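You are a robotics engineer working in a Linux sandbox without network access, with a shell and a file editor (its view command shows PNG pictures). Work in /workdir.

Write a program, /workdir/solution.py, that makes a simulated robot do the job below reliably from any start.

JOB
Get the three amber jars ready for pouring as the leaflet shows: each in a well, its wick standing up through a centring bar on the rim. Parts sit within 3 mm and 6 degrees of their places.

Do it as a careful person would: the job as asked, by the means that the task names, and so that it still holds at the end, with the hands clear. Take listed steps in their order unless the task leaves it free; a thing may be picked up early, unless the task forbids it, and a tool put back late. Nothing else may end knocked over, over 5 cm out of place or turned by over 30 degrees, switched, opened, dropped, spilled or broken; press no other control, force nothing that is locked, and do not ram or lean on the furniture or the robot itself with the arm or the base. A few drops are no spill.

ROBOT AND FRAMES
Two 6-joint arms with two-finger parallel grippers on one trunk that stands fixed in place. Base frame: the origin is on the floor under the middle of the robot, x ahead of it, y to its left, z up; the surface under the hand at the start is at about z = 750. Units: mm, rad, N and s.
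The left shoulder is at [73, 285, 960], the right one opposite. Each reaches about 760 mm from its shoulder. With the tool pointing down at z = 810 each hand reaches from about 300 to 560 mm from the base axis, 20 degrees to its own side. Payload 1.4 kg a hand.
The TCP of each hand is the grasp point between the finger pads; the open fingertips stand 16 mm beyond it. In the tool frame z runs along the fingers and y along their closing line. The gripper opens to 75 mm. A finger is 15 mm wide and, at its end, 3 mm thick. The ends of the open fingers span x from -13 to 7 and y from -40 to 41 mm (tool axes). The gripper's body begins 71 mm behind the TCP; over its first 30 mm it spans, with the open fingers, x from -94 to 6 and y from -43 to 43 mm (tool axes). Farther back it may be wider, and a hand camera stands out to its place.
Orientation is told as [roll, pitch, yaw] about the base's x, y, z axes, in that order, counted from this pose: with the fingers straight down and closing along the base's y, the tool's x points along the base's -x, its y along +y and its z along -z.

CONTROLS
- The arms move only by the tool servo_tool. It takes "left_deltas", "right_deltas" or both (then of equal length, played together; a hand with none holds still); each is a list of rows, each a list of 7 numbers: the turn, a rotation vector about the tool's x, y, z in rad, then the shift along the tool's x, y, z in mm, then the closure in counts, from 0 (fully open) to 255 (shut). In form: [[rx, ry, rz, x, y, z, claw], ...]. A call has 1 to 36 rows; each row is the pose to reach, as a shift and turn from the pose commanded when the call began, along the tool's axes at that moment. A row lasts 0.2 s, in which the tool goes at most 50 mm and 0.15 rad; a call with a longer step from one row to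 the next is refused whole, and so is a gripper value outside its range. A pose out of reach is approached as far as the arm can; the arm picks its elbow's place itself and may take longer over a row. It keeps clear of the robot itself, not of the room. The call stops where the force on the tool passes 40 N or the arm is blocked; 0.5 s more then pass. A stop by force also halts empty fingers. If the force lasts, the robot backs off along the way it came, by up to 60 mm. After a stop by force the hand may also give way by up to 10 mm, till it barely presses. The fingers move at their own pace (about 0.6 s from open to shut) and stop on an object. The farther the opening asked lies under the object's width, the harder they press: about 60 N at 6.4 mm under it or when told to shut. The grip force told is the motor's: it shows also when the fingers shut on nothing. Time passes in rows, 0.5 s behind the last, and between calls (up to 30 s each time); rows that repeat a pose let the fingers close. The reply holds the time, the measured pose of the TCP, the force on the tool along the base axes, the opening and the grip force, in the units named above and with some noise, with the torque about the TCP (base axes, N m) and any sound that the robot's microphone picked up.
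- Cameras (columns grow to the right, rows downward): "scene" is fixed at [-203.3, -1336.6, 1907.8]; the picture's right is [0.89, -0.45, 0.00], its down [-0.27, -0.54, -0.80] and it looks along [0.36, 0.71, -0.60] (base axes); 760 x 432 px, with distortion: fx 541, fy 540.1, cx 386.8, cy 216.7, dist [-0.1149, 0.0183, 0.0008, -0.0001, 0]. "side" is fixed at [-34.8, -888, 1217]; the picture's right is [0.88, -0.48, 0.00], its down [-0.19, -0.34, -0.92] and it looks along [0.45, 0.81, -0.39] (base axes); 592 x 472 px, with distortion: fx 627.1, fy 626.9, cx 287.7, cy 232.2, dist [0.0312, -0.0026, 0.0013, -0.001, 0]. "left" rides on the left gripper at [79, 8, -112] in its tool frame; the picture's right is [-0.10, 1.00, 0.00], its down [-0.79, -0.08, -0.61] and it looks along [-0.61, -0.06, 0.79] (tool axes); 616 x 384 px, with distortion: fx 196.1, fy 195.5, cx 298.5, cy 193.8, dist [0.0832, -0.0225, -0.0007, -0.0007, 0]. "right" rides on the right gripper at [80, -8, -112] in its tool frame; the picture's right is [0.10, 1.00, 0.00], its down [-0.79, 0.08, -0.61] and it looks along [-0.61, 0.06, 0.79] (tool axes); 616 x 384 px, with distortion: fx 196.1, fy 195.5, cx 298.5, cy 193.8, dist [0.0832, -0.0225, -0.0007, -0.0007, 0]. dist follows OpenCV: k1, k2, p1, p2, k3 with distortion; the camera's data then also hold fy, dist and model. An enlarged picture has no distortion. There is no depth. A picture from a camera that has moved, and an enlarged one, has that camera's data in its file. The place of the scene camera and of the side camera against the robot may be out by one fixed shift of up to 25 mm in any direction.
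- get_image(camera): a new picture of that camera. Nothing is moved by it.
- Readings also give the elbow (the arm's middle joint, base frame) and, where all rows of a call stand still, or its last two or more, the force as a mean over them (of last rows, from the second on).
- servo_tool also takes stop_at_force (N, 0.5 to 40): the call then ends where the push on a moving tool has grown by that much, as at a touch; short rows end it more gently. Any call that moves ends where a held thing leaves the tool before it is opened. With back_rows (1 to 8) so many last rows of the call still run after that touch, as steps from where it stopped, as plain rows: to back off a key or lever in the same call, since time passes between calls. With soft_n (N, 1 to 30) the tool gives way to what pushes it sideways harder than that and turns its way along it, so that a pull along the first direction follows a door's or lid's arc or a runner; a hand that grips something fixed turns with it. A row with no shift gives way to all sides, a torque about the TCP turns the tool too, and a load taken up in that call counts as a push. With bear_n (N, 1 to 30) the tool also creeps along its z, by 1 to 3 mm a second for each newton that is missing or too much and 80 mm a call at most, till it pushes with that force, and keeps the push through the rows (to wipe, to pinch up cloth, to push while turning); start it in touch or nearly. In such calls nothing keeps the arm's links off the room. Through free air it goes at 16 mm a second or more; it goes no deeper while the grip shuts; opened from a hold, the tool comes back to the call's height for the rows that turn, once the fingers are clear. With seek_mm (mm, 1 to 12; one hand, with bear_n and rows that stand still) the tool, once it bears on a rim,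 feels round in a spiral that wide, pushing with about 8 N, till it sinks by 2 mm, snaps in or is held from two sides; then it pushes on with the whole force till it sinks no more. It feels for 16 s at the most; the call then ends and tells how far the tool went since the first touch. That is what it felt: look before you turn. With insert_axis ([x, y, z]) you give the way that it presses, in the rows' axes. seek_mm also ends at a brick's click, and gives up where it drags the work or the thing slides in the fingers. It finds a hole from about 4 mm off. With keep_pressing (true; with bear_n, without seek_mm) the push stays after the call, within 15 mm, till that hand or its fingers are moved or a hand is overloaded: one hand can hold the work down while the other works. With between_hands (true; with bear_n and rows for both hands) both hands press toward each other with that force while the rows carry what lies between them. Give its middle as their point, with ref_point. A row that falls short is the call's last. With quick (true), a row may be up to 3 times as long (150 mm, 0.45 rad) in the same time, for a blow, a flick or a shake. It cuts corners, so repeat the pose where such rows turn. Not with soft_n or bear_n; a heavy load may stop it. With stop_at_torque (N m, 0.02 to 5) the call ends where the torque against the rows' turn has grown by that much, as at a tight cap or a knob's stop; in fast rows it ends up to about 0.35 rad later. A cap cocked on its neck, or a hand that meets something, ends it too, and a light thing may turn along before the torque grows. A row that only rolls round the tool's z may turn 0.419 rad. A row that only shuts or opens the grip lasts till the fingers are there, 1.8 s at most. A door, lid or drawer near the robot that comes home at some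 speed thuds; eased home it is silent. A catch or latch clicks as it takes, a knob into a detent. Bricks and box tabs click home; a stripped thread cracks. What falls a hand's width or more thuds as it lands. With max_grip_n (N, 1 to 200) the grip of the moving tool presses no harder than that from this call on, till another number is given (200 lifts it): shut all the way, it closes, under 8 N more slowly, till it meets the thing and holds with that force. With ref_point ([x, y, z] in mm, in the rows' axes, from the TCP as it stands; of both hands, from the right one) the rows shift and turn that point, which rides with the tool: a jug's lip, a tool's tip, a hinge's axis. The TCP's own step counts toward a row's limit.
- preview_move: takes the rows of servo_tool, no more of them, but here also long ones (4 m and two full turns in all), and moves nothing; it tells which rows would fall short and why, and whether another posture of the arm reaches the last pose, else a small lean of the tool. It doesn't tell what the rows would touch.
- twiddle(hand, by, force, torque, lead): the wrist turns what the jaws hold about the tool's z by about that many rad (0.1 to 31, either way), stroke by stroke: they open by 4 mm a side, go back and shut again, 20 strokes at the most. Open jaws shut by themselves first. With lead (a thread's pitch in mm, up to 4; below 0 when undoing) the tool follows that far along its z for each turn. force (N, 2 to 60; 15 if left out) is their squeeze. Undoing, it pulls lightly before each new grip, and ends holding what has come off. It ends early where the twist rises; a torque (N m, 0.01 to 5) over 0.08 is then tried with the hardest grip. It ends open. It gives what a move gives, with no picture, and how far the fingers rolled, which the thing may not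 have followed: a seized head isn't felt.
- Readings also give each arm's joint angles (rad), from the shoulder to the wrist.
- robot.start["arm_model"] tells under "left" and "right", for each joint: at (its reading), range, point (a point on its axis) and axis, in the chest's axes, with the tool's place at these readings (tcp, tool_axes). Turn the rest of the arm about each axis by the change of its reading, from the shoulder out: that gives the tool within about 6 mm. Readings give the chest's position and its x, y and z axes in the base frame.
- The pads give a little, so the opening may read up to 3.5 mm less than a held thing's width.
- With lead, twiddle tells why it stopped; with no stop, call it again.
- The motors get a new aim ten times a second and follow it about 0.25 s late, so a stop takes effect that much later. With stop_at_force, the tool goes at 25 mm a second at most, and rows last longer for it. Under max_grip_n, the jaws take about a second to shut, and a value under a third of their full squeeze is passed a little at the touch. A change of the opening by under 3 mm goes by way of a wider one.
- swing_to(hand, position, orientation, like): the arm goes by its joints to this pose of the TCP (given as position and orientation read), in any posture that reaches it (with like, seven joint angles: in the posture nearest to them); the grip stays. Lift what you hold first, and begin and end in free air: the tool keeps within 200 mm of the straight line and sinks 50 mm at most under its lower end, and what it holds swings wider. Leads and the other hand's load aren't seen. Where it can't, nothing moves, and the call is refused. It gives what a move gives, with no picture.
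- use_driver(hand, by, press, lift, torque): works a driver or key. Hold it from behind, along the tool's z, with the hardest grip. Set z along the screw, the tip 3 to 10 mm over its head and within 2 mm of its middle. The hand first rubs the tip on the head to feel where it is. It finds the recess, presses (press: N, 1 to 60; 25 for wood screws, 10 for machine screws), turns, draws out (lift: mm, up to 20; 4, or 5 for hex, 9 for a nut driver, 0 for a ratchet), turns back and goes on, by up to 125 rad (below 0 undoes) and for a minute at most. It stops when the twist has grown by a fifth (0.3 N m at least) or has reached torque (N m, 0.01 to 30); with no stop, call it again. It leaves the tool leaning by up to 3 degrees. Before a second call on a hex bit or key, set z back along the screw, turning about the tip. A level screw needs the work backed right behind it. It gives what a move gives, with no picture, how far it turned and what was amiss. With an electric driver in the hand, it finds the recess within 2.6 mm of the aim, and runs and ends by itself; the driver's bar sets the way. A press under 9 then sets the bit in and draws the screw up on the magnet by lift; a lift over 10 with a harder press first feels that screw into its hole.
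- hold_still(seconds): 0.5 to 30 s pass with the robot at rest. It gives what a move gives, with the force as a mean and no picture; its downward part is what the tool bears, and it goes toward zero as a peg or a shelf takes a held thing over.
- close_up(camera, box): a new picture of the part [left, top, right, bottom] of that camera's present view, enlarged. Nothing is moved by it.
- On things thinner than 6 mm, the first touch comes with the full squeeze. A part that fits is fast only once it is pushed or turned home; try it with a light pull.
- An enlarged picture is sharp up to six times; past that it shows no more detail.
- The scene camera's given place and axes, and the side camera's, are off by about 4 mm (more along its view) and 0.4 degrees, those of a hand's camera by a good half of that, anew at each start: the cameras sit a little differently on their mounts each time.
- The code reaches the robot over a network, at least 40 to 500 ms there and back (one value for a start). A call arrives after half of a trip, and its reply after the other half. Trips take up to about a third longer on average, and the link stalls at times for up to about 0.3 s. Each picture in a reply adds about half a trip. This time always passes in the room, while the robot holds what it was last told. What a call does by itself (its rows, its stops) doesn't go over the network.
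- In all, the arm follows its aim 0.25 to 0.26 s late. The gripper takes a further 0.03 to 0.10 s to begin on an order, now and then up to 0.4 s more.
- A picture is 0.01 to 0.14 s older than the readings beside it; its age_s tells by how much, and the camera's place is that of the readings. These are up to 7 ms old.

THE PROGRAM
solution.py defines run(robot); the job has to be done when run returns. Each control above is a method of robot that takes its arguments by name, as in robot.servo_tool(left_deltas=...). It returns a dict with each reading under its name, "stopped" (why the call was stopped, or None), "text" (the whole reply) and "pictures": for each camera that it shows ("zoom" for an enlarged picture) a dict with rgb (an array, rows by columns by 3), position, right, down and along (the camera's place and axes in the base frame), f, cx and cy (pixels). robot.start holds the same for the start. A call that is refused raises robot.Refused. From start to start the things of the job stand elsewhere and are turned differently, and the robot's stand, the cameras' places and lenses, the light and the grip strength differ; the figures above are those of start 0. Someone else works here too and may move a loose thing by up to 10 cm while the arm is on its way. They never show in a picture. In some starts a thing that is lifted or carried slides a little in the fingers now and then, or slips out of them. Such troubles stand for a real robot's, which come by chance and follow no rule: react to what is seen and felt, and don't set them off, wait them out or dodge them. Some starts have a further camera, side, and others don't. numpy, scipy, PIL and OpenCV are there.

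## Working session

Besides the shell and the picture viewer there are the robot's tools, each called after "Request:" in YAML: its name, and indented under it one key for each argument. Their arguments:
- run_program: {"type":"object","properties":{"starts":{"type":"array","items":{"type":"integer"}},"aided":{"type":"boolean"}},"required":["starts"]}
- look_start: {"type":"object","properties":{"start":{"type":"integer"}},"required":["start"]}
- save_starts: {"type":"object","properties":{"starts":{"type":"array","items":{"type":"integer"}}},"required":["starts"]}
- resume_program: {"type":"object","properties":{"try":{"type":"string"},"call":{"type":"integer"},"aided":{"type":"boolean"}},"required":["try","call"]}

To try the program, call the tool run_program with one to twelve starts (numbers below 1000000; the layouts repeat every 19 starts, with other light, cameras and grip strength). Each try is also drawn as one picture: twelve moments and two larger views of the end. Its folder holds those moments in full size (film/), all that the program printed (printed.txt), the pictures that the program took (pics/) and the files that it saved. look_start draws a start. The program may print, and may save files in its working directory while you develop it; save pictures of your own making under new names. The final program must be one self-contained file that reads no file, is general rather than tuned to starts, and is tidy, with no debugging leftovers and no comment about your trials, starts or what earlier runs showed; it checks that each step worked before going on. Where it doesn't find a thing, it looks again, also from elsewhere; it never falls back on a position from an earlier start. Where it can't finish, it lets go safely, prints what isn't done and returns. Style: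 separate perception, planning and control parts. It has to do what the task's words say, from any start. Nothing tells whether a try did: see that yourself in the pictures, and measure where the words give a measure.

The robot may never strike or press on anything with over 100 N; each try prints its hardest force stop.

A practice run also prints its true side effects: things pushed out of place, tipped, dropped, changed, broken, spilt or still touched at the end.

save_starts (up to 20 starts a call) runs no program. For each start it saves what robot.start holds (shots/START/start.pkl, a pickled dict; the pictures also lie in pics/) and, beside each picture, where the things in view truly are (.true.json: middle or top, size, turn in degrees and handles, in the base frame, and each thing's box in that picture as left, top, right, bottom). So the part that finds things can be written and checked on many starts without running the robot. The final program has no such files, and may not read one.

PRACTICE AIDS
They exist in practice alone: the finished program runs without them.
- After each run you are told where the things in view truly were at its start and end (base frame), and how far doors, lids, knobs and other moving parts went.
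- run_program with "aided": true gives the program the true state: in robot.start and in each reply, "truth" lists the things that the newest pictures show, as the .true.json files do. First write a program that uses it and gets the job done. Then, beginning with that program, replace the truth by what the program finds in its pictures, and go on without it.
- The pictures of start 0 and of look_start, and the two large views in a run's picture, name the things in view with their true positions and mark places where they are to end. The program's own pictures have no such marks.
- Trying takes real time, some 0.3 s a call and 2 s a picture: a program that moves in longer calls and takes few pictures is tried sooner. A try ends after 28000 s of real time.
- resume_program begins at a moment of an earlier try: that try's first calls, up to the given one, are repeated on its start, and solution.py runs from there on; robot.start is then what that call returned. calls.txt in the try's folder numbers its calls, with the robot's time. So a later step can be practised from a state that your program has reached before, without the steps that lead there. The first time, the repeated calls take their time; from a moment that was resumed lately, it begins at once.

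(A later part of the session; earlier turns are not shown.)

```bash
cd /workdir && cat src/a_geometry.py src/b_shapes.py
```

```text
"""Makes three votive jars ready for pouring: jars into the wells of the cooling plate, a wick
into each jar, and a centring bar over each wick, lying across the plate.

Perception fits edge models of the parts to the pictures and keeps them, together with the
errors of the arms and cameras, in one Kalman filter. Planning chooses hand, grasp and route
with a model of the arms. Control moves the soft arms under the eye of the hand cameras.
Lengths are in mm, angles in rad, and poses are 4 x 4 matrices.
"""
from collections import namedtuple

import cv2
import numpy as np
from scipy.linalg import block_diag
from scipy.optimize import linear_sum_assignment
from scipy.spatial.transform import Rotation

# ======================================================================================
# Geometry
# ======================================================================================

DEG = np.pi / 180
TABLE_Z = 750.0
SIDES = ("left", "right")
X, Y, Z = np.eye(3)
FINGERS_DOWN = np.diag([-1.0, 1.0, -1.0, 1.0])


def shift(x=0.0, y=0.0, z=0.0):
    """Translation; arrays give a stack of poses."""
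    offset = np.stack(np.broadcast_arrays(x, y, z), axis=-1)
    pose = np.tile(np.eye(4), offset.shape[:-1] + (1, 1))
    pose[..., :3, 3] = offset
    return pose


def turn(axis, angle):
    """Rotation about "x", "y" or "z"; an array of angles gives a stack of poses."""
    i, j = {"x": (1, 2), "y": (2, 0), "z": (0, 1)}[axis]
    pose = np.tile(np.eye(4), np.shape(angle) + (1, 1))
    pose[..., i, i] = pose[..., j, j] = np.cos(angle)
    pose[..., j, i] = np.sin(angle)
    pose[..., i, j] = -np.sin(angle)
    return pose


def invert(pose):
    return np.linalg.inv(pose)


def carry(pose, points):
    """Points (..., n, 3) of a frame, expressed in the frame that the pose is given in."""
    return points @ np.swapaxes(pose[..., :3, :3], -1, -2) + pose[..., None, :3, 3]


def to_pose(step):
    """Pose from a shift and a rotation vector."""
    pose = shift(*step[:3])
    pose[:3, :3] = Rotation.from_rotvec(step[3:]).as_matrix()
    return pose


def to_step(pose):
    return np.r_[pose[:3, 3], Rotation.from_matrix(pose[:3, :3]).as_rotvec()]


def adjoint(pose):
    """Matrix that takes a small step in a frame to the same step in the frame's parent."""
    rotation = pose[:3, :3]
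    return np.block([[rotation, np.cross(pose[:3, 3], rotation.T).T], [0 * rotation, rotation]])


def unit(vectors):
    return vectors / (np.linalg.norm(vectors, axis=-1, keepdims=True) + 1e-12)


def heading(pose):
    return np.arctan2(pose[..., 1, 0], pose[..., 0, 0])


def tilt(pose):
    return np.arccos(np.clip(pose[..., 2, 2], -1, 1))


def apart(first, second):
    """Level distance between two poses."""
    return np.linalg.norm(first[..., :2, 3] - second[..., :2, 3], axis=-1)


def ramp(value, low, high):
    return np.clip((value - low) / (high - low), 0, 1)


class Kinematics:
    """One arm: base turn, shoulder, elbow, wrist pitch, wrist yaw and tool roll."""

    SHOULDER, UPPER_ARM, FOREARM, ELBOW_KINK = 20.0, 264.0, 252.24, 0.2402
    WRIST, HAND, CRANK = 73.9, 166.6, 44.0
    LOWEST = np.array([-1.3, -0.6, 0.62, -1.47, 0.35, -1.95])
    HIGHEST = np.array([1.4, 1.95, 2.75, 1.47, 2.79, 1.95])

    def __init__(self, side, start):
        self.sign = 1 if side == "right" else -1
        upright, shoulder = start["arm_model"][side]["point"][:2]
        self.base = np.add(start["chest position"], [upright[0], upright[1], shoulder[2]])

    def links(self, joints):
        """Frames of the elbow, the wrist and the tool."""
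        q = np.moveaxis(np.asarray(joints, float), -1, 0)
        shoulder = shift(*self.base) @ turn("z", self.sign * q[0]) @ shift(x=self.SHOULDER)
        elbow = (shoulder @ turn("y", q[1]) @ shift(z=self.UPPER_ARM)
                 @ turn("y", q[2] - self.ELBOW_KINK))
        wrist = elbow @ shift(z=self.FOREARM) @ turn("y", q[3] + self.ELBOW_KINK)
        tool = (wrist @ shift(z=self.WRIST) @ turn("x", self.sign * (q[4] - np.pi / 2))
                @ turn("z", self.sign * q[5]) @ shift(x=self.CRANK, z=self.HAND))
        return elbow, wrist, tool

    def forward(self, joints):
        return self.links(joints)[2]

    def inverse(self, pose):
        """Joint angles for a tool pose; out of reach, the elbow is at its limit."""
        centre = carry(pose, np.array([[-self.CRANK, 0, -self.HAND]]))[..., 0, :] - self.base
        swing = np.arctan2(centre[..., 1], centre[..., 0])
        local = turn("z", -swing) @ pose
        pitch = np.arctan2(local[..., 0, 2], local[..., 2, 2]) % (2 * np.pi)
        yaw = -np.arcsin(np.clip(local[..., 1, 2], -1, 1))
        roll = np.arctan2(local[..., 1, 0], local[..., 1, 1])
        out = np.hypot(centre[..., 0], centre[..., 1]) - self.SHOULDER - self.WRIST * np.sin(pitch)
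        up = centre[..., 2] - self.WRIST * np.cos(pitch)
        upper, fore = self.UPPER_ARM, self.FOREARM
        cosine = (out ** 2 + up ** 2 - upper ** 2 - fore ** 2) / (2 * upper * fore)
        bend = np.maximum(np.arccos(np.clip(cosine, -1, 1)), self.LOWEST[2] - self.ELBOW_KINK)
        lift = np.arctan2(out, up) - np.arctan2(fore * np.sin(bend), upper + fore * np.cos(bend))
        elbow = bend + self.ELBOW_KINK
        return np.stack([self.sign * swing, lift, elbow, pitch - lift - elbow,
                         np.pi / 2 + self.sign * yaw, self.sign * roll], axis=-1)

    def margin(self, joints):
        """How far the joint nearest to a limit is inside it."""
        return np.minimum(joints - self.LOWEST, self.HIGHEST - joints).min(axis=-1)
# ======================================================================================
# Perception: shapes of the parts
# ======================================================================================

# Weights of lightness, warmth and greenness that are larger inside an edge than outside it.
LIGHTER, WARMER, GREENER = np.eye(3)
PALER = 0.7 * LIGHTER + 0.5 * WARMER
ANY_TINT = np.zeros(3)

Edges = namedtuple("Edges", "points tangents outward tints")
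Rest = namedtuple("Rest", "pose length width heights")


def join(pieces):
    return Edges(*(np.concatenate(field) for field in zip(*pieces)))


def edge(points, tangents, outward, tint, eye, rounding):
    """Edge samples; round a rounded edge, the contour that the eye sees."""
    tangents = np.broadcast_to(tangents, points.shape)
    across = np.cross(tangents, eye - points)
    distance = np.linalg.norm(across, axis=1, keepdims=True)
    across = unit(across) * np.sign(np.sum(across * outward, axis=1, keepdims=True))
    reach = rounding / np.sqrt(1 - np.minimum(rounding / distance, 0.9) ** 2)
    return Edges(points + reach * across, tangents, across, np.broadcast_to(tint, points.shape))


def line(start, end, outward, tint, eye, rounding=0.0, spacing=2.5):
    start, span = np.array(start, float), np.subtract(end, start, dtype=float)
    count = max(2, int(np.linalg.norm(span) / spacing))
    points = start + np.outer((np.arange(count) + 0.5) / count, span)
    return edge(points, unit(span), outward, tint, eye, rounding)


def arc(centre, radius, tint, eye, middle=0.0, half=np.pi, rounding=0.0, spacing=2.5):
    count = max(6, int(2 * half * radius / spacing))
    angles = middle + half * ((2 * np.arange(count) + 1) / count - 1)
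    radial = np.c_[np.cos(angles), np.sin(angles), np.zeros(count)]
    return edge(np.add(centre, radius * radial), np.cross(Z, radial), radial, tint, eye, rounding)


def rectangle(half_x, half_y, z, tint, eye, spacing):
    return [line(sign * out * reach - along * (half - 2) + z * Z,
                 sign * out * reach + along * (half - 2) + z * Z, sign * out, tint, eye, 0, spacing)
            for out, reach, along, half in ((X, half_x, Y, half_y), (Y, half_y, X, half_x))
            for sign in (-1, 1)]


def beyond(excess):
    """Signed distance from a solid, given how far a point exceeds each of its bounds."""
    return np.linalg.norm(np.maximum(excess, 0), axis=-1) + np.minimum(excess.max(axis=-1), 0)


def box_distance(points, size):
    half = np.divide(size, 2)
    return beyond(np.abs(points - half * Z) - half)


def cylinder_distance(points, radius, height):
    return beyond(np.stack([np.hypot(points[..., 0], points[..., 1]) - radius,
                            np.abs(points[..., 2] - height / 2) - height / 2], axis=-1))


class Shape:
    """A part in its own frame, whose origin is the middle of its foot."""

    name = ""
    size = (0.0, 0.0, 0.0)
    is_round = False

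    def distance(self, points):
        return box_distance(points, self.size)

    def corners(self):
        return np.array([[x, y, z] for x in (-0.5, 0.5) for y in (-0.5, 0.5)
                         for z in (0, 1)]) * self.size

    def underside(self):
        shares = np.linspace(-0.5, 0.5, 4)
        points = np.array([[x, y, 0] for x in shares for y in shares])
        return (unit(points) / 2 if self.is_round else points) * self.size

    def spins(self):
        """The turns about its axis that leave the part as it is."""
        return turn("z", np.arange(0, 360, 10 if self.is_round else 180) * DEG)


class Plate(Shape):
    name = "cooling plate"
    size = (270.0, 85.0, 24.0)
    colour = "pale"
    rests = [Rest(np.eye(4), 270, 85, [24])]
    WELLS = (-88.0, 0.0, 88.0)
    WELL_FLOOR, WELL_MOUTH, BEVEL = 10.0, 28.2, 0.35

    def edges(self, eye):
        length, width, top = self.size
        outline = rectangle(length / 2 - self.BEVEL, width / 2 - self.BEVEL, top, PALER, eye, 4)
        wells = [arc((x, 0, top), self.WELL_MOUTH, -LIGHTER, eye, np.arctan2(eye[1], eye[0] - x),
                     75 * DEG, spacing=4) for x in self.WELLS]
        return join(outline + wells)


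class Stand(Shape):
    name = "wick stand"
    size = (170.0, 40.0, 10.0)
    colour = "wood"
    rests = [Rest(np.eye(4), 170, 40, [7])]
    POCKETS = (-60.0, 0.0, 60.0)
    POCKET_FLOOR, POCKET_MOUTH, BEVEL = 6.0, 11.15, 0.25

    def edges(self, eye):
        length, width, top = self.size
        outline = rectangle(length / 2 - self.BEVEL, width / 2 - self.BEVEL, top, PALER, eye, 3)
        pockets = [arc((x, 0, top), self.POCKET_MOUTH, -PALER, eye, spacing=5)
                   for x in self.POCKETS]
        return join(outline + pockets)


class Jar(Shape):
    name = "jar"
    size = (52.0, 52.0, 58.0)
    colour = "amber"
    rests = [Rest(np.eye(4), 48, 48, [4, 54])]
    is_round = True
    RADIUS, MOUTH, HEIGHT, FLOOR, ROUNDING = 26.0, 23.0, 58.0, 6.0, 0.8

    def distance(self, points):
        return np.maximum(cylinder_distance(points, self.RADIUS, self.HEIGHT),
                          -cylinder_distance(points - self.FLOOR * Z, self.MOUTH, 2 * self.HEIGHT))

    def edges(self, eye):
        toward = np.arctan2(eye[1], eye[0])
        near = np.arccos(min(0.99, self.RADIUS / np.hypot(eye[0], eye[1])))
        side = unit(np.cross(Z, eye))
        core, soft = self.RADIUS - self.ROUNDING, self.ROUNDING
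        pieces = [line(2 * Z, (self.HEIGHT - 2) * Z, sign * side, WARMER, eye, self.RADIUS)
                  for sign in (-1, 1)]
        pieces += [
            arc(soft * Z, core, WARMER, eye, toward, near, soft),
            arc((self.HEIGHT - soft) * Z, core, WARMER, eye, toward + np.pi, np.pi - near, soft),
            arc(self.HEIGHT * Z, self.MOUTH, GREENER, eye, toward, 0.7 * near, spacing=2)]
        return join(pieces)


class Wick(Shape):
    name = "wick"
    size = (20.0, 20.0, 83.0)
    is_round = True
    TAB, TAB_TOP, STEM, HEIGHT = 10.0, 0.5, 1.25, 83.0

    def distance(self, points):
        return np.minimum(cylinder_distance(points, self.STEM, self.HEIGHT),
                          cylinder_distance(points, self.TAB, 2 * self.TAB_TOP))

    def edges(self, eye):
        side = unit(np.cross(Z, eye))
        tip = self.HEIGHT * Z
        pieces = [line(18 * Z, tip - 3 * Z, sign * side, ANY_TINT, eye, self.STEM, spacing=2)
                  for sign in (-1, 1)]
        pieces += [line(tip - 0.2 * side, tip + 0.2 * side, Z, ANY_TINT, eye, spacing=0.065),
                   arc(self.TAB_TOP * Z, self.TAB, ANY_TINT, eye, np.arctan2(eye[1], eye[0]),
                       0.9 * np.pi, spacing=1.2)]
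        return join(pieces)


class Bar(Shape):
    name = "centring bar"
    size = (72.0, 22.0, 12.0)
    colour = "teal"
    rests = [Rest(np.eye(4), 72, 22, [7])]
    ARCH, SPAN, HOLE, ROUNDING = 5.0, 23.0, 2.65, 1.0

    def edges(self, eye):
        soft = self.ROUNDING
        x, y, top = self.size[0] / 2 - soft, self.size[1] / 2 - soft, self.size[2] - soft
        pieces = [arc(self.size[2] * Z, self.HOLE, -LIGHTER, eye, spacing=1.2)]
        for sign in (-1, 1):
            level = soft if sign * eye[0] > x else top
            pieces.append(line((sign * x, 1 - y, level), (sign * x, y - 1, level), sign * X,
                               GREENER, eye, soft, spacing=1.2))
            half, level = (self.SPAN, self.ARCH + soft / 2) if sign * eye[1] > y else (x - 1, top)
            pieces.append(line((-half, sign * y, level), (half, sign * y, level), sign * Y,
                               GREENER, eye, soft, spacing=2))
        return join(pieces)


class Fingers(Shape):
    """The two fingers in the tool frame; their corners are given from the plane of the pad."""

    name = "fingers"
    BACK = np.array([[5.5, 2.7, 14.5], [5.5, 7.5, -11.9], [5.5, 22.66, -48.0]])
    SLOPE = np.array([[-14.66, 0.0, 6.0], [-37.2, 0.0, -28.0]])
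    TIP = np.array([[4.5, 0.8, 16.5], [4.5, 2.0, 16.5]])
    HEEL = np.array([[-94.0, 0.0, -55.0], [-94.0, 25.0, -55.0], [6.0, 0.0, -62.0],
                     [6.0, 26.0, -62.0]])

    def __init__(self, opening):
        self.opening = opening

    def spread(self, corners, sign):
        return (corners + self.opening / 2 * Y) * [1, sign, 1]

    def blocks(self):
        """Convex pieces that together make up the fingers and the gripper's body."""
        tip = np.vstack([self.BACK[:2], self.BACK[:2] * [1, 0, 1], self.TIP, self.SLOPE[:1]])
        root = np.vstack([self.BACK[1:], self.BACK[1:] * [1, 0, 1], self.SLOPE, self.HEEL])
        body = np.array([[x, y, z] for x in (-94, 10) for y in (-62, 62) for z in (-60, -125)])
        return [self.spread(part, sign) for part in (tip, root) for sign in (-1, 1)] + [body]

    def edges(self, eye):
        pieces = []
        for sign in (-1, 1):
            back, slope, tip = (self.spread(c, sign) for c in (self.BACK, self.SLOPE, self.TIP))
            pieces += [line(*back[:2], sign * Y, -LIGHTER, eye, spacing=1.5),
                       line(*back[1:], sign * Y, -LIGHTER, eye),
                       line(*slope, -sign * Y, -LIGHTER, eye),
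                       line(*tip, Z, -LIGHTER, eye, spacing=0.2)]
        return join(pieces)


PLATE, STAND, JAR, WICK, BAR = Plate(), Stand(), Jar(), Wick(), Bar()
```

```bash
cd /workdir && cat src/c_vision.py src/d_finder.py src/e_belief.py
```

```text
# ======================================================================================
# Perception: fitting a shape to a picture
# ======================================================================================

Fit = namedtuple("Fit", "step covariance support")
LEAST_CONTRAST = 0.035
TABLE_COLOUR = np.float32([85, 110, 140])


def sample(image, pixels):
    """Values of an image at a (rows, columns, 2) array of pixel positions."""
    pixels = pixels.astype(np.float32)
    return cv2.remap(image, pixels[..., 0], pixels[..., 1], cv2.INTER_LINEAR)


def features(rgb, blur):
    """Lightness, warmth and greenness of a smoothed picture."""
    smooth = cv2.GaussianBlur(rgb, (0, 0), blur) + 12
    red, green, blue = np.moveaxis(np.log(smooth), -1, 0)
    return np.dstack([smooth.mean(axis=2), red - blue, 2 * green - red - blue])


class View:
    """A picture without distortion, with a mask of the pixels that the gripper leaves free."""

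    def __init__(self, camera, picture):
        self.camera = camera
        self.focal = picture["f"]
        self.centre = np.array([picture["cx"], picture["cy"]]) - 0.5
        self.rgb = np.asarray(picture["rgb"], np.float32)
        self.inside = np.ones(self.rgb.shape[:2], np.float32)
        if picture.get("dist") is not None:
            self._undistort(picture)
        self.inside = cv2.erode(self.inside, np.ones((7, 7)), borderValue=0)
        self.free = self.inside.copy()
        self._balance()
        self.features = features(self.rgb, 0.8)

    def _balance(self):
        """Evens out exposure and colour cast, taking the blue table as the standard."""
        lightness, warmth, greenness = np.moveaxis(features(self.rgb, 2.0), -1, 0)
        table = (warmth < -0.13) & (np.abs(greenness) < 0.25) & (lightness > 55)
        if table.sum() > 500:
            self.rgb = self.rgb * (TABLE_COLOUR / np.maximum(np.median(self.rgb[table], axis=0), 1))

    def _undistort(self, picture):
        ideal = np.array([[self.focal, 0, self.centre[0]], [0, self.focal, self.centre[1]], Z])
        lens = ideal.copy()
        lens[1, 1] = picture.get("fy", self.focal)
        pixels, _ = cv2.initUndistortRectifyMap(lens, np.array(picture["dist"], float), None,
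                                                ideal, self.rgb.shape[1::-1], cv2.CV_32FC2)
        self.rgb, self.inside = sample(self.rgb, pixels), sample(self.inside, pixels)

    def project(self, points):
        """Pixels of points in the camera's frame; those behind it fall outside the picture."""
        pixels = self.focal * points[..., :2] / np.maximum(points[..., 2:], 1.0) + self.centre
        return np.where(points[..., 2:] > 1.0, np.clip(pixels, -5000, 5000), -5000)

    def cover(self, corners):
        """Marks a convex block, given in the camera's frame, as hiding what is behind it."""
        hull = cv2.convexHull(np.round(self.project(corners)).astype(np.int32))
        cv2.fillConvexPoly(self.free, hull, 0)
        cv2.polylines(self.free, [hull], True, 0, thickness=int(4 + self.focal / 120))


class EdgeFitter:
    """Finds the step from a shape's expected pose in the camera to the pose that is seen."""

    LEAST_SAMPLES = 14
    INDEPENDENT_SAMPLES = 14
    WIDEST_SEARCH = 14.0

    def __init__(self, view, shape, pose, covariance, hidden):
        self.view, self.shape, self.pose, self.hidden = view, shape, pose, hidden
        self.covariance = covariance
        self.mask = view.inside if isinstance(shape, Fingers) else view.free

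    def fit(self):
        """A Fit, or None if too little of the shape is in view."""
        step = self._search()
        if step is None:
            return None
        prior = invert(self.covariance)
        for reach in (7.0, 5.0, 3.5, 2.5, 2.5):
            edges, pixels, normals, motion = self._contour(step)
            if len(pixels) < self.LEAST_SAMPLES:
                return None
            offsets, found = self._nearest_edges(pixels, normals, edges.tints, reach)
            slopes = np.einsum("nk,nkj->nj", normals, motion)
            depth = np.median(carry(self.pose, edges.points)[:, 2])
            noise = np.hypot(0.45, 0.1 * self.view.focal / depth)
            share = min(1.0, self.INDEPENDENT_SAMPLES / len(pixels)) / noise ** 2
            change = np.zeros(6)
            for width in np.linspace(reach / 1.5, reach / 3.5, 4):
                misfit = offsets - slopes @ change
                weights = found * share / (1 + (misfit / width) ** 2) ** 2
                information = prior + slopes.T @ (weights[:, None] * slopes)
                change = np.linalg.solve(information, slopes.T @ (weights * offsets) - prior @ step)
            step = step + change
        support = np.mean(found & (np.abs(offsets - slopes @ change) < 2.5 * noise))
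        return Fit(step, invert(information), support)

    def _contour(self, step):
        """Visible edge samples, their pixels, outward normals and motion per unit of step."""
        pose = self.pose @ to_pose(step)
        edges = self.shape.edges(invert(pose)[:3, 3])
        spots = carry(pose, edges.points)
        visible = (sample(self.mask, self.view.project(spots)[None])[0] > 0.99) & ~self.hidden(spots)
        edges = Edges(*(field[visible] for field in edges))

        def pixels_of(points):
            return self.view.project(carry(pose, points))

        pixels = pixels_of(edges.points)
        normals = unit(pixels_of(edges.points + 0.01 * edges.tangents) - pixels)[:, ::-1] * [1, -1]
        outward = pixels_of(edges.points + 0.01 * edges.outward) - pixels
        normals *= np.sign(np.sum(normals * outward, axis=1, keepdims=True))
        moves = [X, Y, Z] + [np.cross(axis, edges.points) for axis in (X, Y, Z)]
        motion = np.stack([pixels_of(edges.points + 1e-4 * m) - pixels for m in moves], -1) / 1e-4
        return edges, pixels, normals, motion

    @staticmethod
    def _contrast(inner, outer, lightness, tints):
        """Contrast across edges (on the first axis) in the sense of their tints.

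        Warmth is capped, so that a jar's faint outline counts for more than its glowing core.
        """
        change = inner - outer
        change[..., 0] /= lightness + 1
        unsigned = 0.6 * np.hypot(change[..., 0], change[..., 1])
        change[..., 1] = np.tanh(3 * inner[..., 1] + 0.5) / 3 - np.tanh(3 * outer[..., 1] + 0.5) / 3
        signed = np.einsum("nsk,nk->ns", change, tints)
        return np.where(tints.any(axis=1)[:, None], signed, unsigned)

    def _nearest_edges(self, pixels, normals, tints, reach):
        """Offset along each normal to the best edge, and whether there is one."""
        offsets = np.arange(-reach - 1.5, reach + 1.6, 0.5)
        spots = pixels[:, None] + offsets[:, None] * normals[:, None]
        along = (normals[:, ::-1] * [1, -1])[:, None]
        profile = sum(sample(self.view.features, spots + k * along) for k in (-1.2, 0, 1.2)) / 3
        lightness = profile[..., 0].mean(axis=1, keepdims=True)
        contrast = self._contrast(profile[:, :-4], profile[:, 4:], lightness, tints)
        before, here, after = contrast[:, :-2], contrast[:, 1:-1], contrast[:, 2:]
        offsets = offsets[3:-3]
        peaks = here * ((here >= before) & (here >= after) & (here > LEAST_CONTRAST))
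        best = np.arange(len(pixels)), np.argmax(peaks * np.exp(-(offsets / reach) ** 2), axis=1)
        bend = np.minimum(before - 2 * here + after, -1e-9)[best]
        return offsets[best[1]] + np.clip((before - after)[best] / bend, -1, 1) / 4, peaks[best] > 0

    def _search(self, trials=1500):
        """Annealed random search among the poses that the covariance allows."""
        random = np.random.default_rng(0)
        limit = np.diag([1, 1, 1, 0, 0, 0]) / self.WIDEST_SEARCH ** 2
        root = np.linalg.cholesky(invert(invert(self.covariance) + limit))
        best, spread = np.zeros(6), 1.3 * np.eye(6)
        blur = None
        while blur is None or blur > 1.2:
            edges, pixels, normals, motion = self._contour(root @ best)
            if len(pixels) < self.LEAST_SAMPLES:
                return None
            motion = motion @ root
            if blur is None:
                blur = np.sqrt(np.mean(np.sum(motion ** 2, axis=2))) / 1.5
            blur = float(np.clip(blur / 1.6, 1.2, 8.0))
            image = features(self.view.rgb, 0.6 * blur)
            moves = random.normal(size=(trials, 6)) @ spread.T
            moves[0] = 0
            spots = pixels[:, None] + np.swapaxes(motion @ moves.T, 1, 2)
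            inner = sample(image, spots - blur * normals[:, None])
            outer = sample(image, spots + blur * normals[:, None])
            lightness = (inner + outer)[..., 0] / 2
            contrast = np.tanh(4 * self._contrast(inner, outer, lightness, edges.tints))
            scores = (np.mean(contrast * sample(self.mask, spots), axis=0)
                      - 0.004 * np.sum((best + moves) ** 2, axis=1))
            elite = moves[np.argsort(-scores)[:40]]
            best = best + elite[0]
            spread = np.linalg.cholesky(1.2 * np.cov(elite.T) + 0.03 * spread @ spread.T)
        return root @ best
# ======================================================================================
# Perception: finding parts on the table
# ======================================================================================

CELL = 3.0
GRID = np.stack(np.meshgrid(np.arange(90, 960, CELL), np.arange(-720, 720, CELL)), axis=-1)


def disc(radius):
    size = 2 * int(radius / CELL) + 1
    return cv2.getStructuringElement(cv2.MORPH_ELLIPSE, (size, size))


def classify(view):
    """How much each pixel has each colour."""
    lightness, warmth, greenness = np.moveaxis(view.features, -1, 0)
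    plain = ramp(greenness, 0.33, 0.18)
    return {"table": ramp(warmth, -0.16, -0.27) * plain * ramp(lightness, 48, 62),
            "teal": (1 - plain) * ramp(warmth, 0.05, -0.15),
            "pale": ramp(warmth, -0.26, -0.12) * ramp(warmth, 0.5, 0.3) * ramp(lightness, 92, 112),
            "wood": ramp(warmth, 0.08, 0.3) * ramp(lightness, 115, 140),
            "amber": ramp(warmth, -0.08, 0.2) * ramp(lightness, 158, 130),
            "any": np.ones_like(plain)}


class Finder:
    """Lays a view out on level planes and seeks patches with a part's colour and outline."""

    RIM = (4.0, 13.0)
    FLATTEST_VIEW = 0.45

    def __init__(self, view, camera):
        self.view, self.camera = view, camera
        self.colours = classify(view)

    def layer(self, colour, heights):
        """The share of a colour that is seen over each cell, averaged over some heights."""
        layers = []
        for height in heights:
            points = np.dstack([GRID, np.full(GRID.shape[:2], TABLE_Z + height)])
            steep = unit(self.camera[:3, 3] - points)[..., 2] > self.FLATTEST_VIEW
            pixels = self.view.project(carry(invert(self.camera), points))
            layers.append(steep * sample(self.colours[colour] * self.view.free, pixels))
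        return np.mean(layers, axis=0)

    def bare_table(self):
        """The cells of the largest blue patch."""
        blue = (self.layer("table", [0]) > 0.5).astype(np.uint8)
        _, labels = cv2.connectedComponents(cv2.morphologyEx(blue, cv2.MORPH_OPEN, disc(6)))
        return labels == 1 + np.argmax(np.bincount(labels.ravel(), minlength=2)[1:])

    def find(self, colour, rest, most=5):
        """Likely poses of a part that rests in a given way, the best first."""
        seen, own, table = (self.layer(name, rest.heights) for name in ("any", colour, "table"))
        best, best_angle = np.zeros_like(own), np.zeros_like(own)
        for angle, core, rim in self._templates(rest):
            core_seen, rim_seen = (cv2.filter2D(seen, -1, part) + 1e-3 for part in (core, rim))
            score = (cv2.filter2D(own, -1, core) / core_seen ** 0.75
                     - 0.6 * cv2.filter2D(own, -1, rim) / rim_seen)
            score *= (core_seen > 0.75) & (cv2.filter2D(table, -1, rim) > 0.35)
            best_angle[score > best] = angle
            best = np.maximum(best, score)
        poses = []
        while len(poses) < most and best.max() > 0.45:
            cell = np.unravel_index(best.argmax(), best.shape)
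            poses.append(shift(*GRID[cell], TABLE_Z) @ turn("z", float(best_angle[cell])) @ rest.pose)
            best[np.linalg.norm(GRID - GRID[cell], axis=-1) < 0.7 * rest.length] = 0
        return poses

    def _templates(self, rest):
        """For each angle, the weights of the cells within an outline and of those round it."""
        reach = int((np.hypot(rest.length, rest.width) / 2 + self.RIM[1]) / CELL)
        x, y = CELL * np.array(np.meshgrid(*2 * [np.arange(-reach, reach + 1)]))
        is_disc = rest.length == rest.width
        for angle in np.arange(0, np.pi, np.pi if is_disc else 12 / rest.length):
            along = np.abs(x * np.cos(angle) + y * np.sin(angle)) - rest.length / 2
            across = np.abs(y * np.cos(angle) - x * np.sin(angle)) - rest.width / 2
            outside = np.hypot(x, y) - rest.width / 2 if is_disc else np.maximum(along, across)
            core = ramp(outside, CELL / 2, -CELL / 2)
            rim = 1.0 * (outside > self.RIM[0]) * (outside < self.RIM[1])
            yield angle, core / core.sum(), rim / rim.sum()
# ======================================================================================
# Perception: one Kalman filter for the arms, their cameras and the parts
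# ======================================================================================


def spreads(level, height, tipping, turning):
    """Standard deviations of a pose: two in mm and two in degrees."""
    return np.array([level, level, height, tipping * DEG, tipping * DEG, turning * DEG])


class Belief:
    """The joint uncertainty of all frames; each of them owns some slots of the error state."""

    PICTURE_JITTER = spreads(0.1, 0.1, 0.1, 0.1)

    def __init__(self):
        self.covariance = np.zeros((0, 0))
        self.frames = []

    def enrol(self, frame, deviations):
        first = len(self.covariance)
        self.covariance = block_diag(self.covariance, np.diag(np.square(deviations)))
        self.frames.append(frame)
        return slice(first, len(self.covariance))

    def relation(self, frame, camera):
        """Slopes and covariance of the error of a frame as a camera sees it, in its own axes."""
        slopes = adjoint(invert(frame.pose)) @ (frame.slopes() - camera.slopes())
        return slopes, slopes @ self.covariance @ slopes.T + np.diag(self.PICTURE_JITTER ** 2)

    def absorb(self, frame, camera, step, covariance):
        """Shares out what a camera has learnt about a frame among all frames."""
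        slopes, expected = self.relation(frame, camera)
        gain = self.covariance @ slopes.T @ invert(expected)
        self.covariance -= gain @ (expected - covariance) @ gain.T
        self.covariance = (self.covariance + self.covariance.T) / 2
        for member in self.frames:
            member.correct(gain[member.slots] @ step)


class Frame:
    """An uncertain pose that rides on a parent frame, or rests in the room if there is none."""

    def __init__(self, belief, parent, local, deviations):
        self.belief, self.parent, self.local = belief, parent, local
        self.slots = belief.enrol(self, deviations)

    @property
    def pose(self):
        return self.parent.pose @ self.local if self.parent else self.local

    def slopes(self):
        """The frame's motion in the base frame per unit of each error."""
        slopes = self.parent.slopes() if self.parent else np.zeros((6, len(self.belief.covariance)))
        slopes[:, self.slots] += adjoint(self.pose)
        return slopes

    def correct(self, error):
        self.local = self.local @ to_pose(error)

    def loosen(self, deviations, pivot=np.eye(4)):
        """Allows for unseen motion along and about the axes of a pivot in this frame."""
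        root = adjoint(pivot) * deviations
        self.belief.covariance[self.slots, self.slots] += root @ root.T

    def attach(self, parent, local, deviations, pivot=np.eye(4)):
        self.parent, self.local = parent, local
        self.belief.covariance[self.slots] = self.belief.covariance[:, self.slots] = 0
        self.loosen(deviations, pivot)


class Hand:
    """The true tool frame: the read joint angles with a shifted base, offsets and play.

    An arm is set up so that its offsets leave the TCP in place in the home posture.
    """

    MOUNTS = {"left": to_pose([79.6, 7.75, -111.7, -0.4962, -0.5469, 1.6017]),
              "right": to_pose([79.6, -7.75, -111.7, -0.5338, -0.4835, 1.4153])}
    MOUNT_ERROR = spreads(1.5, 3.0, 0.25, 0.25)
    HOME = np.array([0.0, 0.14, 1.58, 1.42, np.pi / 2, 0.0])
    OFFSETS = np.array([2.5, 2.5, 2.5, 0.009, 0.01, 0.01, 0.04, 0.025, 0.045])
    DRIFT_PER_ROOT_RAD = np.array([0.6, 0.6, 0.8, 0.001, 0.001, 0.001, 0.002, 0.002, 0.002])
    PLAY = np.array([1.5, 1.0, 1.0, 3.0, 3.0, 3.0]) * 1e-3

    def __init__(self, belief, side, start):
        self.belief, self.side = belief, side
        self.kinematics = Kinematics(side, start)
        self.errors = np.zeros(15)
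        self.slots = belief.enrol(self, np.r_[self.OFFSETS, self.PLAY])
        self.camera = Frame(belief, self, self.MOUNTS[side], self.MOUNT_ERROR)
        self.joints, self.opening = self._readings(start)
        self.pose = self._pose_with(self.errors)

    def _readings(self, reply):
        read = shift(*reply[self.side + "_position"])
        read[:3, :3] = Rotation.from_euler("xyz", reply[self.side + "_orientation"]).as_matrix()
        return self.kinematics.inverse(read @ FINGERS_DOWN), reply[self.side + "_opening"]

    def feel(self, reply):
        """Takes in the readings after a move, which lets the errors drift and frees the play."""
        before = self.joints
        self.joints, self.opening = self._readings(reply)
        drift = self.DRIFT_PER_ROOT_RAD * np.sqrt(np.linalg.norm(self.joints - before))
        play = slice(self.slots.stop - 6, self.slots.stop)
        self.errors[9:] = self.belief.covariance[play] = self.belief.covariance[:, play] = 0
        self.belief.covariance[self.slots, self.slots] += np.diag(np.r_[drift, self.PLAY] ** 2)
        self.pose = self._pose_with(self.errors)

    def _base(self, errors):
        read, bent = self.kinematics.forward([self.HOME, self.HOME + errors[3:9]])
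        return shift(*errors[:3] + (read - bent)[:3, 3])

    def _pose_with(self, errors):
        return self._base(errors) @ self.kinematics.forward(self.joints + errors[3:9] + errors[9:])

    def joints_for(self, pose):
        """The joint readings at which the tool truly has a pose."""
        return self.kinematics.inverse(invert(self._base(self.errors)) @ pose) - self.errors[3:9]

    def links_at(self, joints):
        """The true frames of elbow, wrist and tool at some joint readings."""
        return [self._base(self.errors) @ link
                for link in self.kinematics.links(joints + self.errors[3:9])]

    def slopes(self):
        slopes = np.zeros((6, len(self.belief.covariance)))
        back = invert(self.pose)
        slopes[:, self.slots] = np.transpose([to_step(self._pose_with(self.errors + nudge) @ back)
                                              for nudge in 1e-6 * np.eye(15)]) / 1e-6
        return slopes

    def correct(self, error):
        self.errors += error
        self.pose = self._pose_with(self.errors)
```

```bash
cd /workdir && cat src/f_world.py src/g_planner.py
```

```text
# ======================================================================================
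# Perception: what is known of the table
# ======================================================================================

LOST, LOOSE, HELD, PLACED = "lost", "loose", "held", "placed"


class Thing(Frame):
    """A part; its slack tells how it may have moved if it is not seen where it was."""

    def __init__(self, belief, shape):
        super().__init__(belief, None, np.eye(4), np.zeros(6))
        self.shape, self.status = shape, LOST
        self.slack = np.zeros(6), np.eye(4)

    def rest(self, parent, local, deviations, slack):
        """Sets the thing down; deviations and slack are meant along the parent's axes."""
        pivot = invert(local) @ shift(*local[:3, 3])
        self.attach(parent, local, deviations, pivot)
        self.status, self.slack = LOOSE, (slack, pivot)

    def hold(self, hand, local, pad, deviations, slack):
        """Hands the thing over; deviations and slack are meant about the pad."""
        pivot = invert(local) @ pad
        self.attach(hand, local, deviations, pivot)
        self.status, self.slack = HELD, (slack, pivot)

    def corners(self):
        return carry(self.pose, self.shape.corners())


class World:
    """The hands and the parts, kept up to date from readings and pictures."""

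    FULL_SUPPORT, GOOD_SUPPORT, POOR_SUPPORT = 0.88, 0.6, 0.42
    JUST_FOUND = spreads(100.0, 0.1, 0.1, 8.0)
    PUSHED = spreads(7.0, 0.0, 0.0, 7.0)
    IN_POCKET = spreads(0.6, 0.2, 0.3, 0.0)
    JOLTED = spreads(1.5, 0.5, 3.0, 0.0)
    CLEAR_SIGHT, CLOSE_SIGHT = 480.0, 330.0

    def __init__(self, start):
        self.belief = Belief()
        self.hands = {side: Hand(self.belief, side, start) for side in SIDES}
        self.plate, self.stand = Thing(self.belief, PLATE), Thing(self.belief, STAND)
        self.jars, self.wicks, self.bars = ([Thing(self.belief, shape) for _ in PLATE.WELLS]
                                            for shape in (JAR, WICK, BAR))
        self.things = [self.plate, self.stand] + self.jars + self.bars + self.wicks
        self.bare_table = np.zeros(GRID.shape[:2], bool)
        self.anchored = set()

    def known(self):
        return [thing for thing in self.things if thing.status != LOST]

    @staticmethod
    def distance(points, things):
        """Distance from each point to the nearest of some things."""
        gaps = [thing.shape.distance(carry(invert(thing.pose), points)) for thing in things]
        return np.min(gaps + [np.full(points.shape[:-1], 1e3)], axis=0)

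    def view(self, side, picture):
        view, hand = View(side, picture), self.hands[side]
        for block in Fingers(hand.opening).blocks():
            view.cover(carry(invert(hand.camera.local), block))
        return view

    def calibrate(self, view):
        """Learns where a camera sits from where it sees its own fingers."""
        hand = self.hands[view.camera]
        fit = self._fit(view, hand, Fingers(hand.opening))
        if fit and fit.support > self.GOOD_SUPPORT:
            self.belief.absorb(hand, hand.camera, fit.step, fit.covariance)

    def track(self, view, thing):
        """Refines a thing's pose: True if it is seen, False if plainly not there, else None."""
        fit = self._fit(view, thing, thing.shape)
        if fit and fit.support < self.FULL_SUPPORT:
            unmoved = self.belief.covariance.copy()
            thing.loosen(*thing.slack)
            moved = self._fit(view, thing, thing.shape)
            if moved and moved.support > max(fit.support, self.GOOD_SUPPORT) + 0.1:
                fit = moved
            else:
                self.belief.covariance = unmoved
        if fit and fit.support > self.GOOD_SUPPORT:
            self.belief.absorb(thing, self.hands[view.camera].camera, fit.step, fit.covariance)
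            return True
        return False if fit and fit.support < self.POOR_SUPPORT else None

    def watch(self, view):
        """Tracks everything that is close to the camera, and tells for each whether it is seen."""
        return {thing: self.track(view, thing) if self._range(view, thing) < self.CLOSE_SIGHT else None
                for thing in self.known()}

    def explore(self, view):
        """Follows what is on the table, drops what has gone and seeks what is lost.

        A camera's pose is too vague for this until it has seen the plate once.
        """
        if view.camera not in self.anchored:
            lost = self.plate.status == LOST
            if not (self._seek(view, [self.plate]) if lost else self.track(view, self.plate)):
                return
            self.anchored.add(view.camera)
        for thing in self.known():
            gone = thing.parent is None and self.track(view, thing) is False
            if gone and self._range(view, thing) < self.CLEAR_SIGHT:
                thing.status = LOST
        for group in ([self.plate], [self.stand], self.jars, self.bars):
            self._seek(view, group)
        self.bare_table |= Finder(view, self.hands[view.camera].camera.pose).bare_table()

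    def stock_stand(self):
        """Expects a wick in each pocket of the stand, until a closer look tells otherwise."""
        for wick, x in zip(self.wicks, STAND.POCKETS):
            wick.rest(self.stand, shift(x, 0, STAND.POCKET_FLOOR), self.IN_POCKET, self.JOLTED)

    def _range(self, view, thing):
        return self.distance(self.hands[view.camera].camera.pose[None, :3, 3], [thing])[0]

    def _seek(self, view, group):
        """Looks on the table for the lost ones among like things; True if none is left lost."""
        shape = group[0].shape
        lost = [thing for thing in group if thing.status == LOST]
        finder = Finder(view, self.hands[view.camera].camera.pose)
        for rest in shape.rests:
            for pose in finder.find(shape.colour, rest) if lost else []:
                if lost and self._confirm(view, lost[-1], pose):
                    lost.pop()
        return not lost

    def _confirm(self, view, thing, pose):
        """Tries a pose on the table for a lost thing, and keeps it if the picture bears it out."""
        middle = carry(pose, thing.shape.corners()).mean(axis=0, keepdims=True)
        if any(box_distance(carry(invert(other.pose), middle), other.shape.size) < 3
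               for other in self.known() if other.parent is not thing):
            return False
        former = thing.pose
        poses = pose @ thing.shape.spins()
        thing.rest(None, poses[np.argmax(poses[:, :3, 0] @ former[:3, 0])], self.JUST_FOUND, self.PUSHED)
        if not self.track(view, thing):
            thing.local, thing.status = former, LOST
        return thing.status != LOST

    def _fit(self, view, frame, shape):
        camera = self.hands[view.camera].camera
        eye = camera.pose
        others = [thing for thing in self.known() if thing is not frame
                  and apart(thing.pose, frame.pose) < 130 + (thing.shape.size[0] + shape.size[0]) / 2]

        def hidden(points):
            rays = points[:, None] - unit(points)[:, None] * np.arange(4, 150, 4.0)[:, None]
            return (self.distance(carry(eye, rays), others) < 1.2).any(axis=1)

        covariance = self.belief.relation(frame, camera)[1]
        return EdgeFitter(view, shape, invert(eye) @ frame.pose, covariance, hidden).fit()
# ======================================================================================
# Planning: hands, grasps and routes
# ======================================================================================

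Grip = namedtuple("Grip", "height width opening force")
Pick = namedtuple("Pick", "cost side grasp opening")

GRIPS = {JAR: Grip(46.0, 52.0, 75.0, 35.0),
         WICK: Grip(70.0, 2.5, 30.0, 60.0),
         BAR: Grip(18.0, 22.0, 44.0, 200.0)}
PAD = shift(-3.0, 0.0, 3.0)
WIDEST_OPENING = 75.0
IMPOSSIBLE = 1000.0


class Room:
    """Measures how near an arm, taken as a set of balls (x, y, z, radius), comes to anything."""

    FINGER = np.array([[4, 1.5, 15, 1.5], [-2, 1.5, 15, 1.5], [3, 2.5, 3, 3], [-11, 2.5, 3, 3],
                       [2, 4, -11, 4], [-12, 4, -11, 4], [-24, 4, -11, 4], [-1, 8, -28, 7],
                       [-18, 8, -28, 8], [-36, 8, -28, 8], [-5, 12, -48, 12], [-32, 12, -48, 12],
                       [-58, 12, -48, 12], [-84, 12, -62, 12]])
    BODY = np.array([[x, y, -82, 20] for x in (-10, -44, -78) for y in (-35, 0, 35)]
                    + [[-44, 0, -115, 32], [-44, 0, -155, 34], [40, 0, -130, 10],
                       [88, -6, -123, 17], [88, 6, -123, 17]])
    WRIST = np.array([[0, 0, 0, 45], [-68, 0, 74, 40]])
    FOREARM = np.array([[0, 0, z, 45] for z in (0, 85, 170)])
    TRUNK = (270.0, 800.0, 900.0)
    OWN_SPACE = (400.0, 480.0)
    BACKDROP_LEAN = 18 * DEG

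    def __init__(self, world, side):
        self.world, self.hand = world, world.hands[side]
        self.things = [thing for thing in world.known() if thing.status != HELD]
        other = next(hand for hand in world.hands.values() if hand is not self.hand)
        centres, radii = self.balls(other, other.joints, other.opening)
        self.other_arm = centres[radii > 15], radii[radii > 15] + 25
        self.past_table = self._past_table()

    def _past_table(self):
        """How far each cell lies beyond the open table, where the leaflet and the walls are."""
        floor = np.dstack([GRID, np.full(GRID.shape[:2], TABLE_Z)])
        free = (self.world.bare_table | (self.world.distance(floor, self.things) < 25)
                | np.all(np.abs(GRID) < self.OWN_SPACE, axis=-1))
        free = cv2.morphologyEx(free.astype(np.uint8), cv2.MORPH_CLOSE, disc(45))
        return CELL * (cv2.distanceTransform(1 - free, cv2.DIST_L2, 5)
                       - cv2.distanceTransform(free, cv2.DIST_L2, 5))

    def balls(self, hand, joints, opening):
        finger = self.FINGER + [0, opening / 2, 0, 0]
        groups = self.FOREARM, self.WRIST, np.vstack([finger, finger * [1, -1, 1, 1], self.BODY])
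        centres = [carry(link, group[:, :3]) for link, group in zip(hand.links_at(joints), groups)]
        return np.concatenate(centres, axis=-2), np.concatenate([group[:, 3] for group in groups])

    def gaps(self, points):
        """Distance from the parts, the table and the robot's own body."""
        centres, radii = self.other_arm
        arm = np.min(np.linalg.norm(points[..., None, :] - centres, axis=-1) - radii, axis=-1)
        return np.min([self.world.distance(points, self.things), points[..., 2] - TABLE_Z + 3,
                       box_distance(points, self.TRUNK), arm], axis=0)

    def backdrop_gaps(self, points):
        """Distance from whatever may rise, leaning back, where no open table was seen."""
        cells = np.clip((points[..., :2] - GRID[0, 0]) / CELL, 0, np.array(GRID.shape[1::-1]) - 1)
        past = self.past_table[cells[..., 1].astype(int), cells[..., 0].astype(int)]
        return (points[..., 2] - TABLE_Z) * np.tan(self.BACKDROP_LEAN) - past

    def strain(self, tools, opening, rise):
        """The cost of coming straight down to each of some tool poses."""
        joints = np.array([self.hand.joints_for(shift(z=z) @ tools) for z in (0, rise / 3, rise)])
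        margin = self.hand.kinematics.margin(joints).min(axis=0)
        reached = margin > 0.03
        cost = np.full(margin.shape, IMPOSSIBLE)
        joints = joints[:, reached]
        centres, radii = self.balls(self.hand, joints, opening)
        wanted = np.minimum(2 + 0.6 * radii, 15)
        crowding = np.max(wanted / np.maximum(self.gaps(centres) - radii, 0.1), axis=0)
        backdrop = np.min(self.backdrop_gaps(centres) - radii, axis=(0, 2))
        cost[reached] = (np.linalg.norm(crowding, 4, axis=1) + 6 * ramp(backdrop, 30, -40) ** 2
                         + IMPOSSIBLE * (crowding.max(axis=1) > 2) + 0.06 / margin[reached]
                         + (joints[0, :, 4] - np.pi / 2) ** 2 + 0.4 * joints[0, :, 5] ** 2)
        return cost

    def route(self, target, load):
        """Joint waypoints to a target that pass over everything, but no higher than needed."""
        ends = np.array([self.hand.joints, target])
        tools = self.hand.links_at(ends)[2]
        routes = []
        for level in TABLE_Z + np.arange(40, 300, 15):
            raised = self.hand.joints_for(shift(z=np.maximum(level - tools[:, 2, 3], 0)) @ tools)
            raised = np.clip(raised, Kinematics.LOWEST, Kinematics.HIGHEST)
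            path = np.linspace(*raised, 40)
            centres, radii = self.balls(self.hand, path, self.hand.opening)
            gaps = np.minimum(self.gaps(centres), self.backdrop_gaps(centres) + 20) - radii
            if load:
                outline = carry(self.hand.links_at(path)[2] @ load.local, load.shape.underside())
                gaps = np.c_[gaps, self.gaps(outline)]
            routes.append((level + np.sum(np.maximum(24 - gaps.min(axis=1), 0) ** 2), *raised))
        return [*min(routes, key=lambda route: route[0])[1:], target]


class Planner:
    """Chooses what goes where, by which hand and with which grasp."""

    LEANS = np.arange(-65, 66, 5) * DEG
    LEAN_COSTS = 2 * (LEANS - 17 * DEG) ** 2
    SKEWS = np.array([0, 15, -15, 30, -30, 45, -45]) * DEG
    PICK_RISE, PLACE_RISE = 50.0, 80.0
    DETOUR = 10.0

    def __init__(self, world):
        self.world = world
        self.rooms = {side: Room(world, side) for side in SIDES}

    def grasps(self, shape):
        """Tool poses in a shape's frame, one for each lean."""
        return shift(z=GRIPS[shape].height) @ turn("y", -self.LEANS) @ FINGERS_DOWN @ invert(PAD)

    def picks(self, shape, pose):
        """The best way to take a part, for each hand and lean. A bar taken askew swings square."""
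        picks = []
        for side, room in self.rooms.items():
            best = [Pick(IMPOSSIBLE, side, None, 0.0)] * len(self.LEANS)
            for skew in self.SKEWS[:1] if shape.is_round else self.SKEWS:
                opening = GRIPS[shape].opening + 25 * abs(skew)
                grasps = shape.spins()[:, None] @ turn("z", skew) @ self.grasps(shape)
                costs = room.strain(pose @ grasps, opening, self.PICK_RISE) + 2.5 * abs(skew)
                for lean, spin in enumerate(costs.argmin(axis=0)):
                    cost = costs[spin, lean] + self.LEAN_COSTS[lean]
                    if cost < best[lean].cost:
                        best[lean] = Pick(cost, side, grasps[spin, lean], opening)
            picks += best
        return picks

    def place_costs(self, shape, goal):
        """The cost of setting a part down at a goal, for each hand and lean."""
        tools = goal @ shape.spins()[:, None] @ self.grasps(shape)
        return np.concatenate([room.strain(tools, GRIPS[shape].width + 4, self.PLACE_RISE).min(axis=0)
                               for room in self.rooms.values()])

    def assign(self, things, goals):
        """The next thing to move, the index of its goal and the Pick; None if none is in reach."""
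        picks = [self.picks(thing.shape, thing.pose) for thing in things]
        places = [np.minimum(self.place_costs(things[0].shape, goal), self.DETOUR) for goal in goals]
        costs = np.array([[pick.cost for pick in row] for row in picks])[:, None] + places
        pairs = zip(*linear_sum_assignment(costs.min(axis=2)))
        thing, goal = min(pairs, key=lambda pair: costs[pair].min())
        pick = picks[thing][costs[thing, goal].argmin()]
        return (things[thing], goal, pick) if pick.cost < IMPOSSIBLE else None

    def place(self, thing, goal):
        """The best spin of a goal for a held thing, or None if the hand cannot get it there."""
        spins = thing.shape.spins()
        costs = self.rooms[thing.parent.side].strain(goal @ spins @ invert(thing.local),
                                                     GRIPS[thing.shape].width + 4, self.PLACE_RISE)
        return spins[costs.argmin()] if costs.min() < IMPOSSIBLE else None

    def stopover(self, thing, goal):
        """A free spot for a held thing, from which some hand can take it on to its goal."""
        room = self.rooms[thing.parent.side]
        bare = cv2.erode(self.world.bare_table.astype(np.uint8), disc(50))[::13, ::13] > 0
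        spots = shift(*GRID[::13, ::13][bare].T, TABLE_Z)
        spots = spots[self.world.distance(spots[:, :3, 3], room.things) > 55]
        spots = (spots[:, None] @ turn("z", np.arange(0, 360, 20) * DEG)).reshape(-1, 4, 4)
        costs = room.strain(spots @ invert(thing.local), WIDEST_OPENING, self.PLACE_RISE)
        costs += apart(spots, goal) / 200
        onward = self.place_costs(thing.shape, goal)
        for index in np.argsort(costs)[:45:3]:
            picks = self.picks(thing.shape, spots[index])
            if costs[index] + np.min([pick.cost for pick in picks] + onward) < 2 * self.DETOUR:
                return spots[index]
        return spots[costs.argmin()] if np.any(costs < IMPOSSIBLE) else None
```

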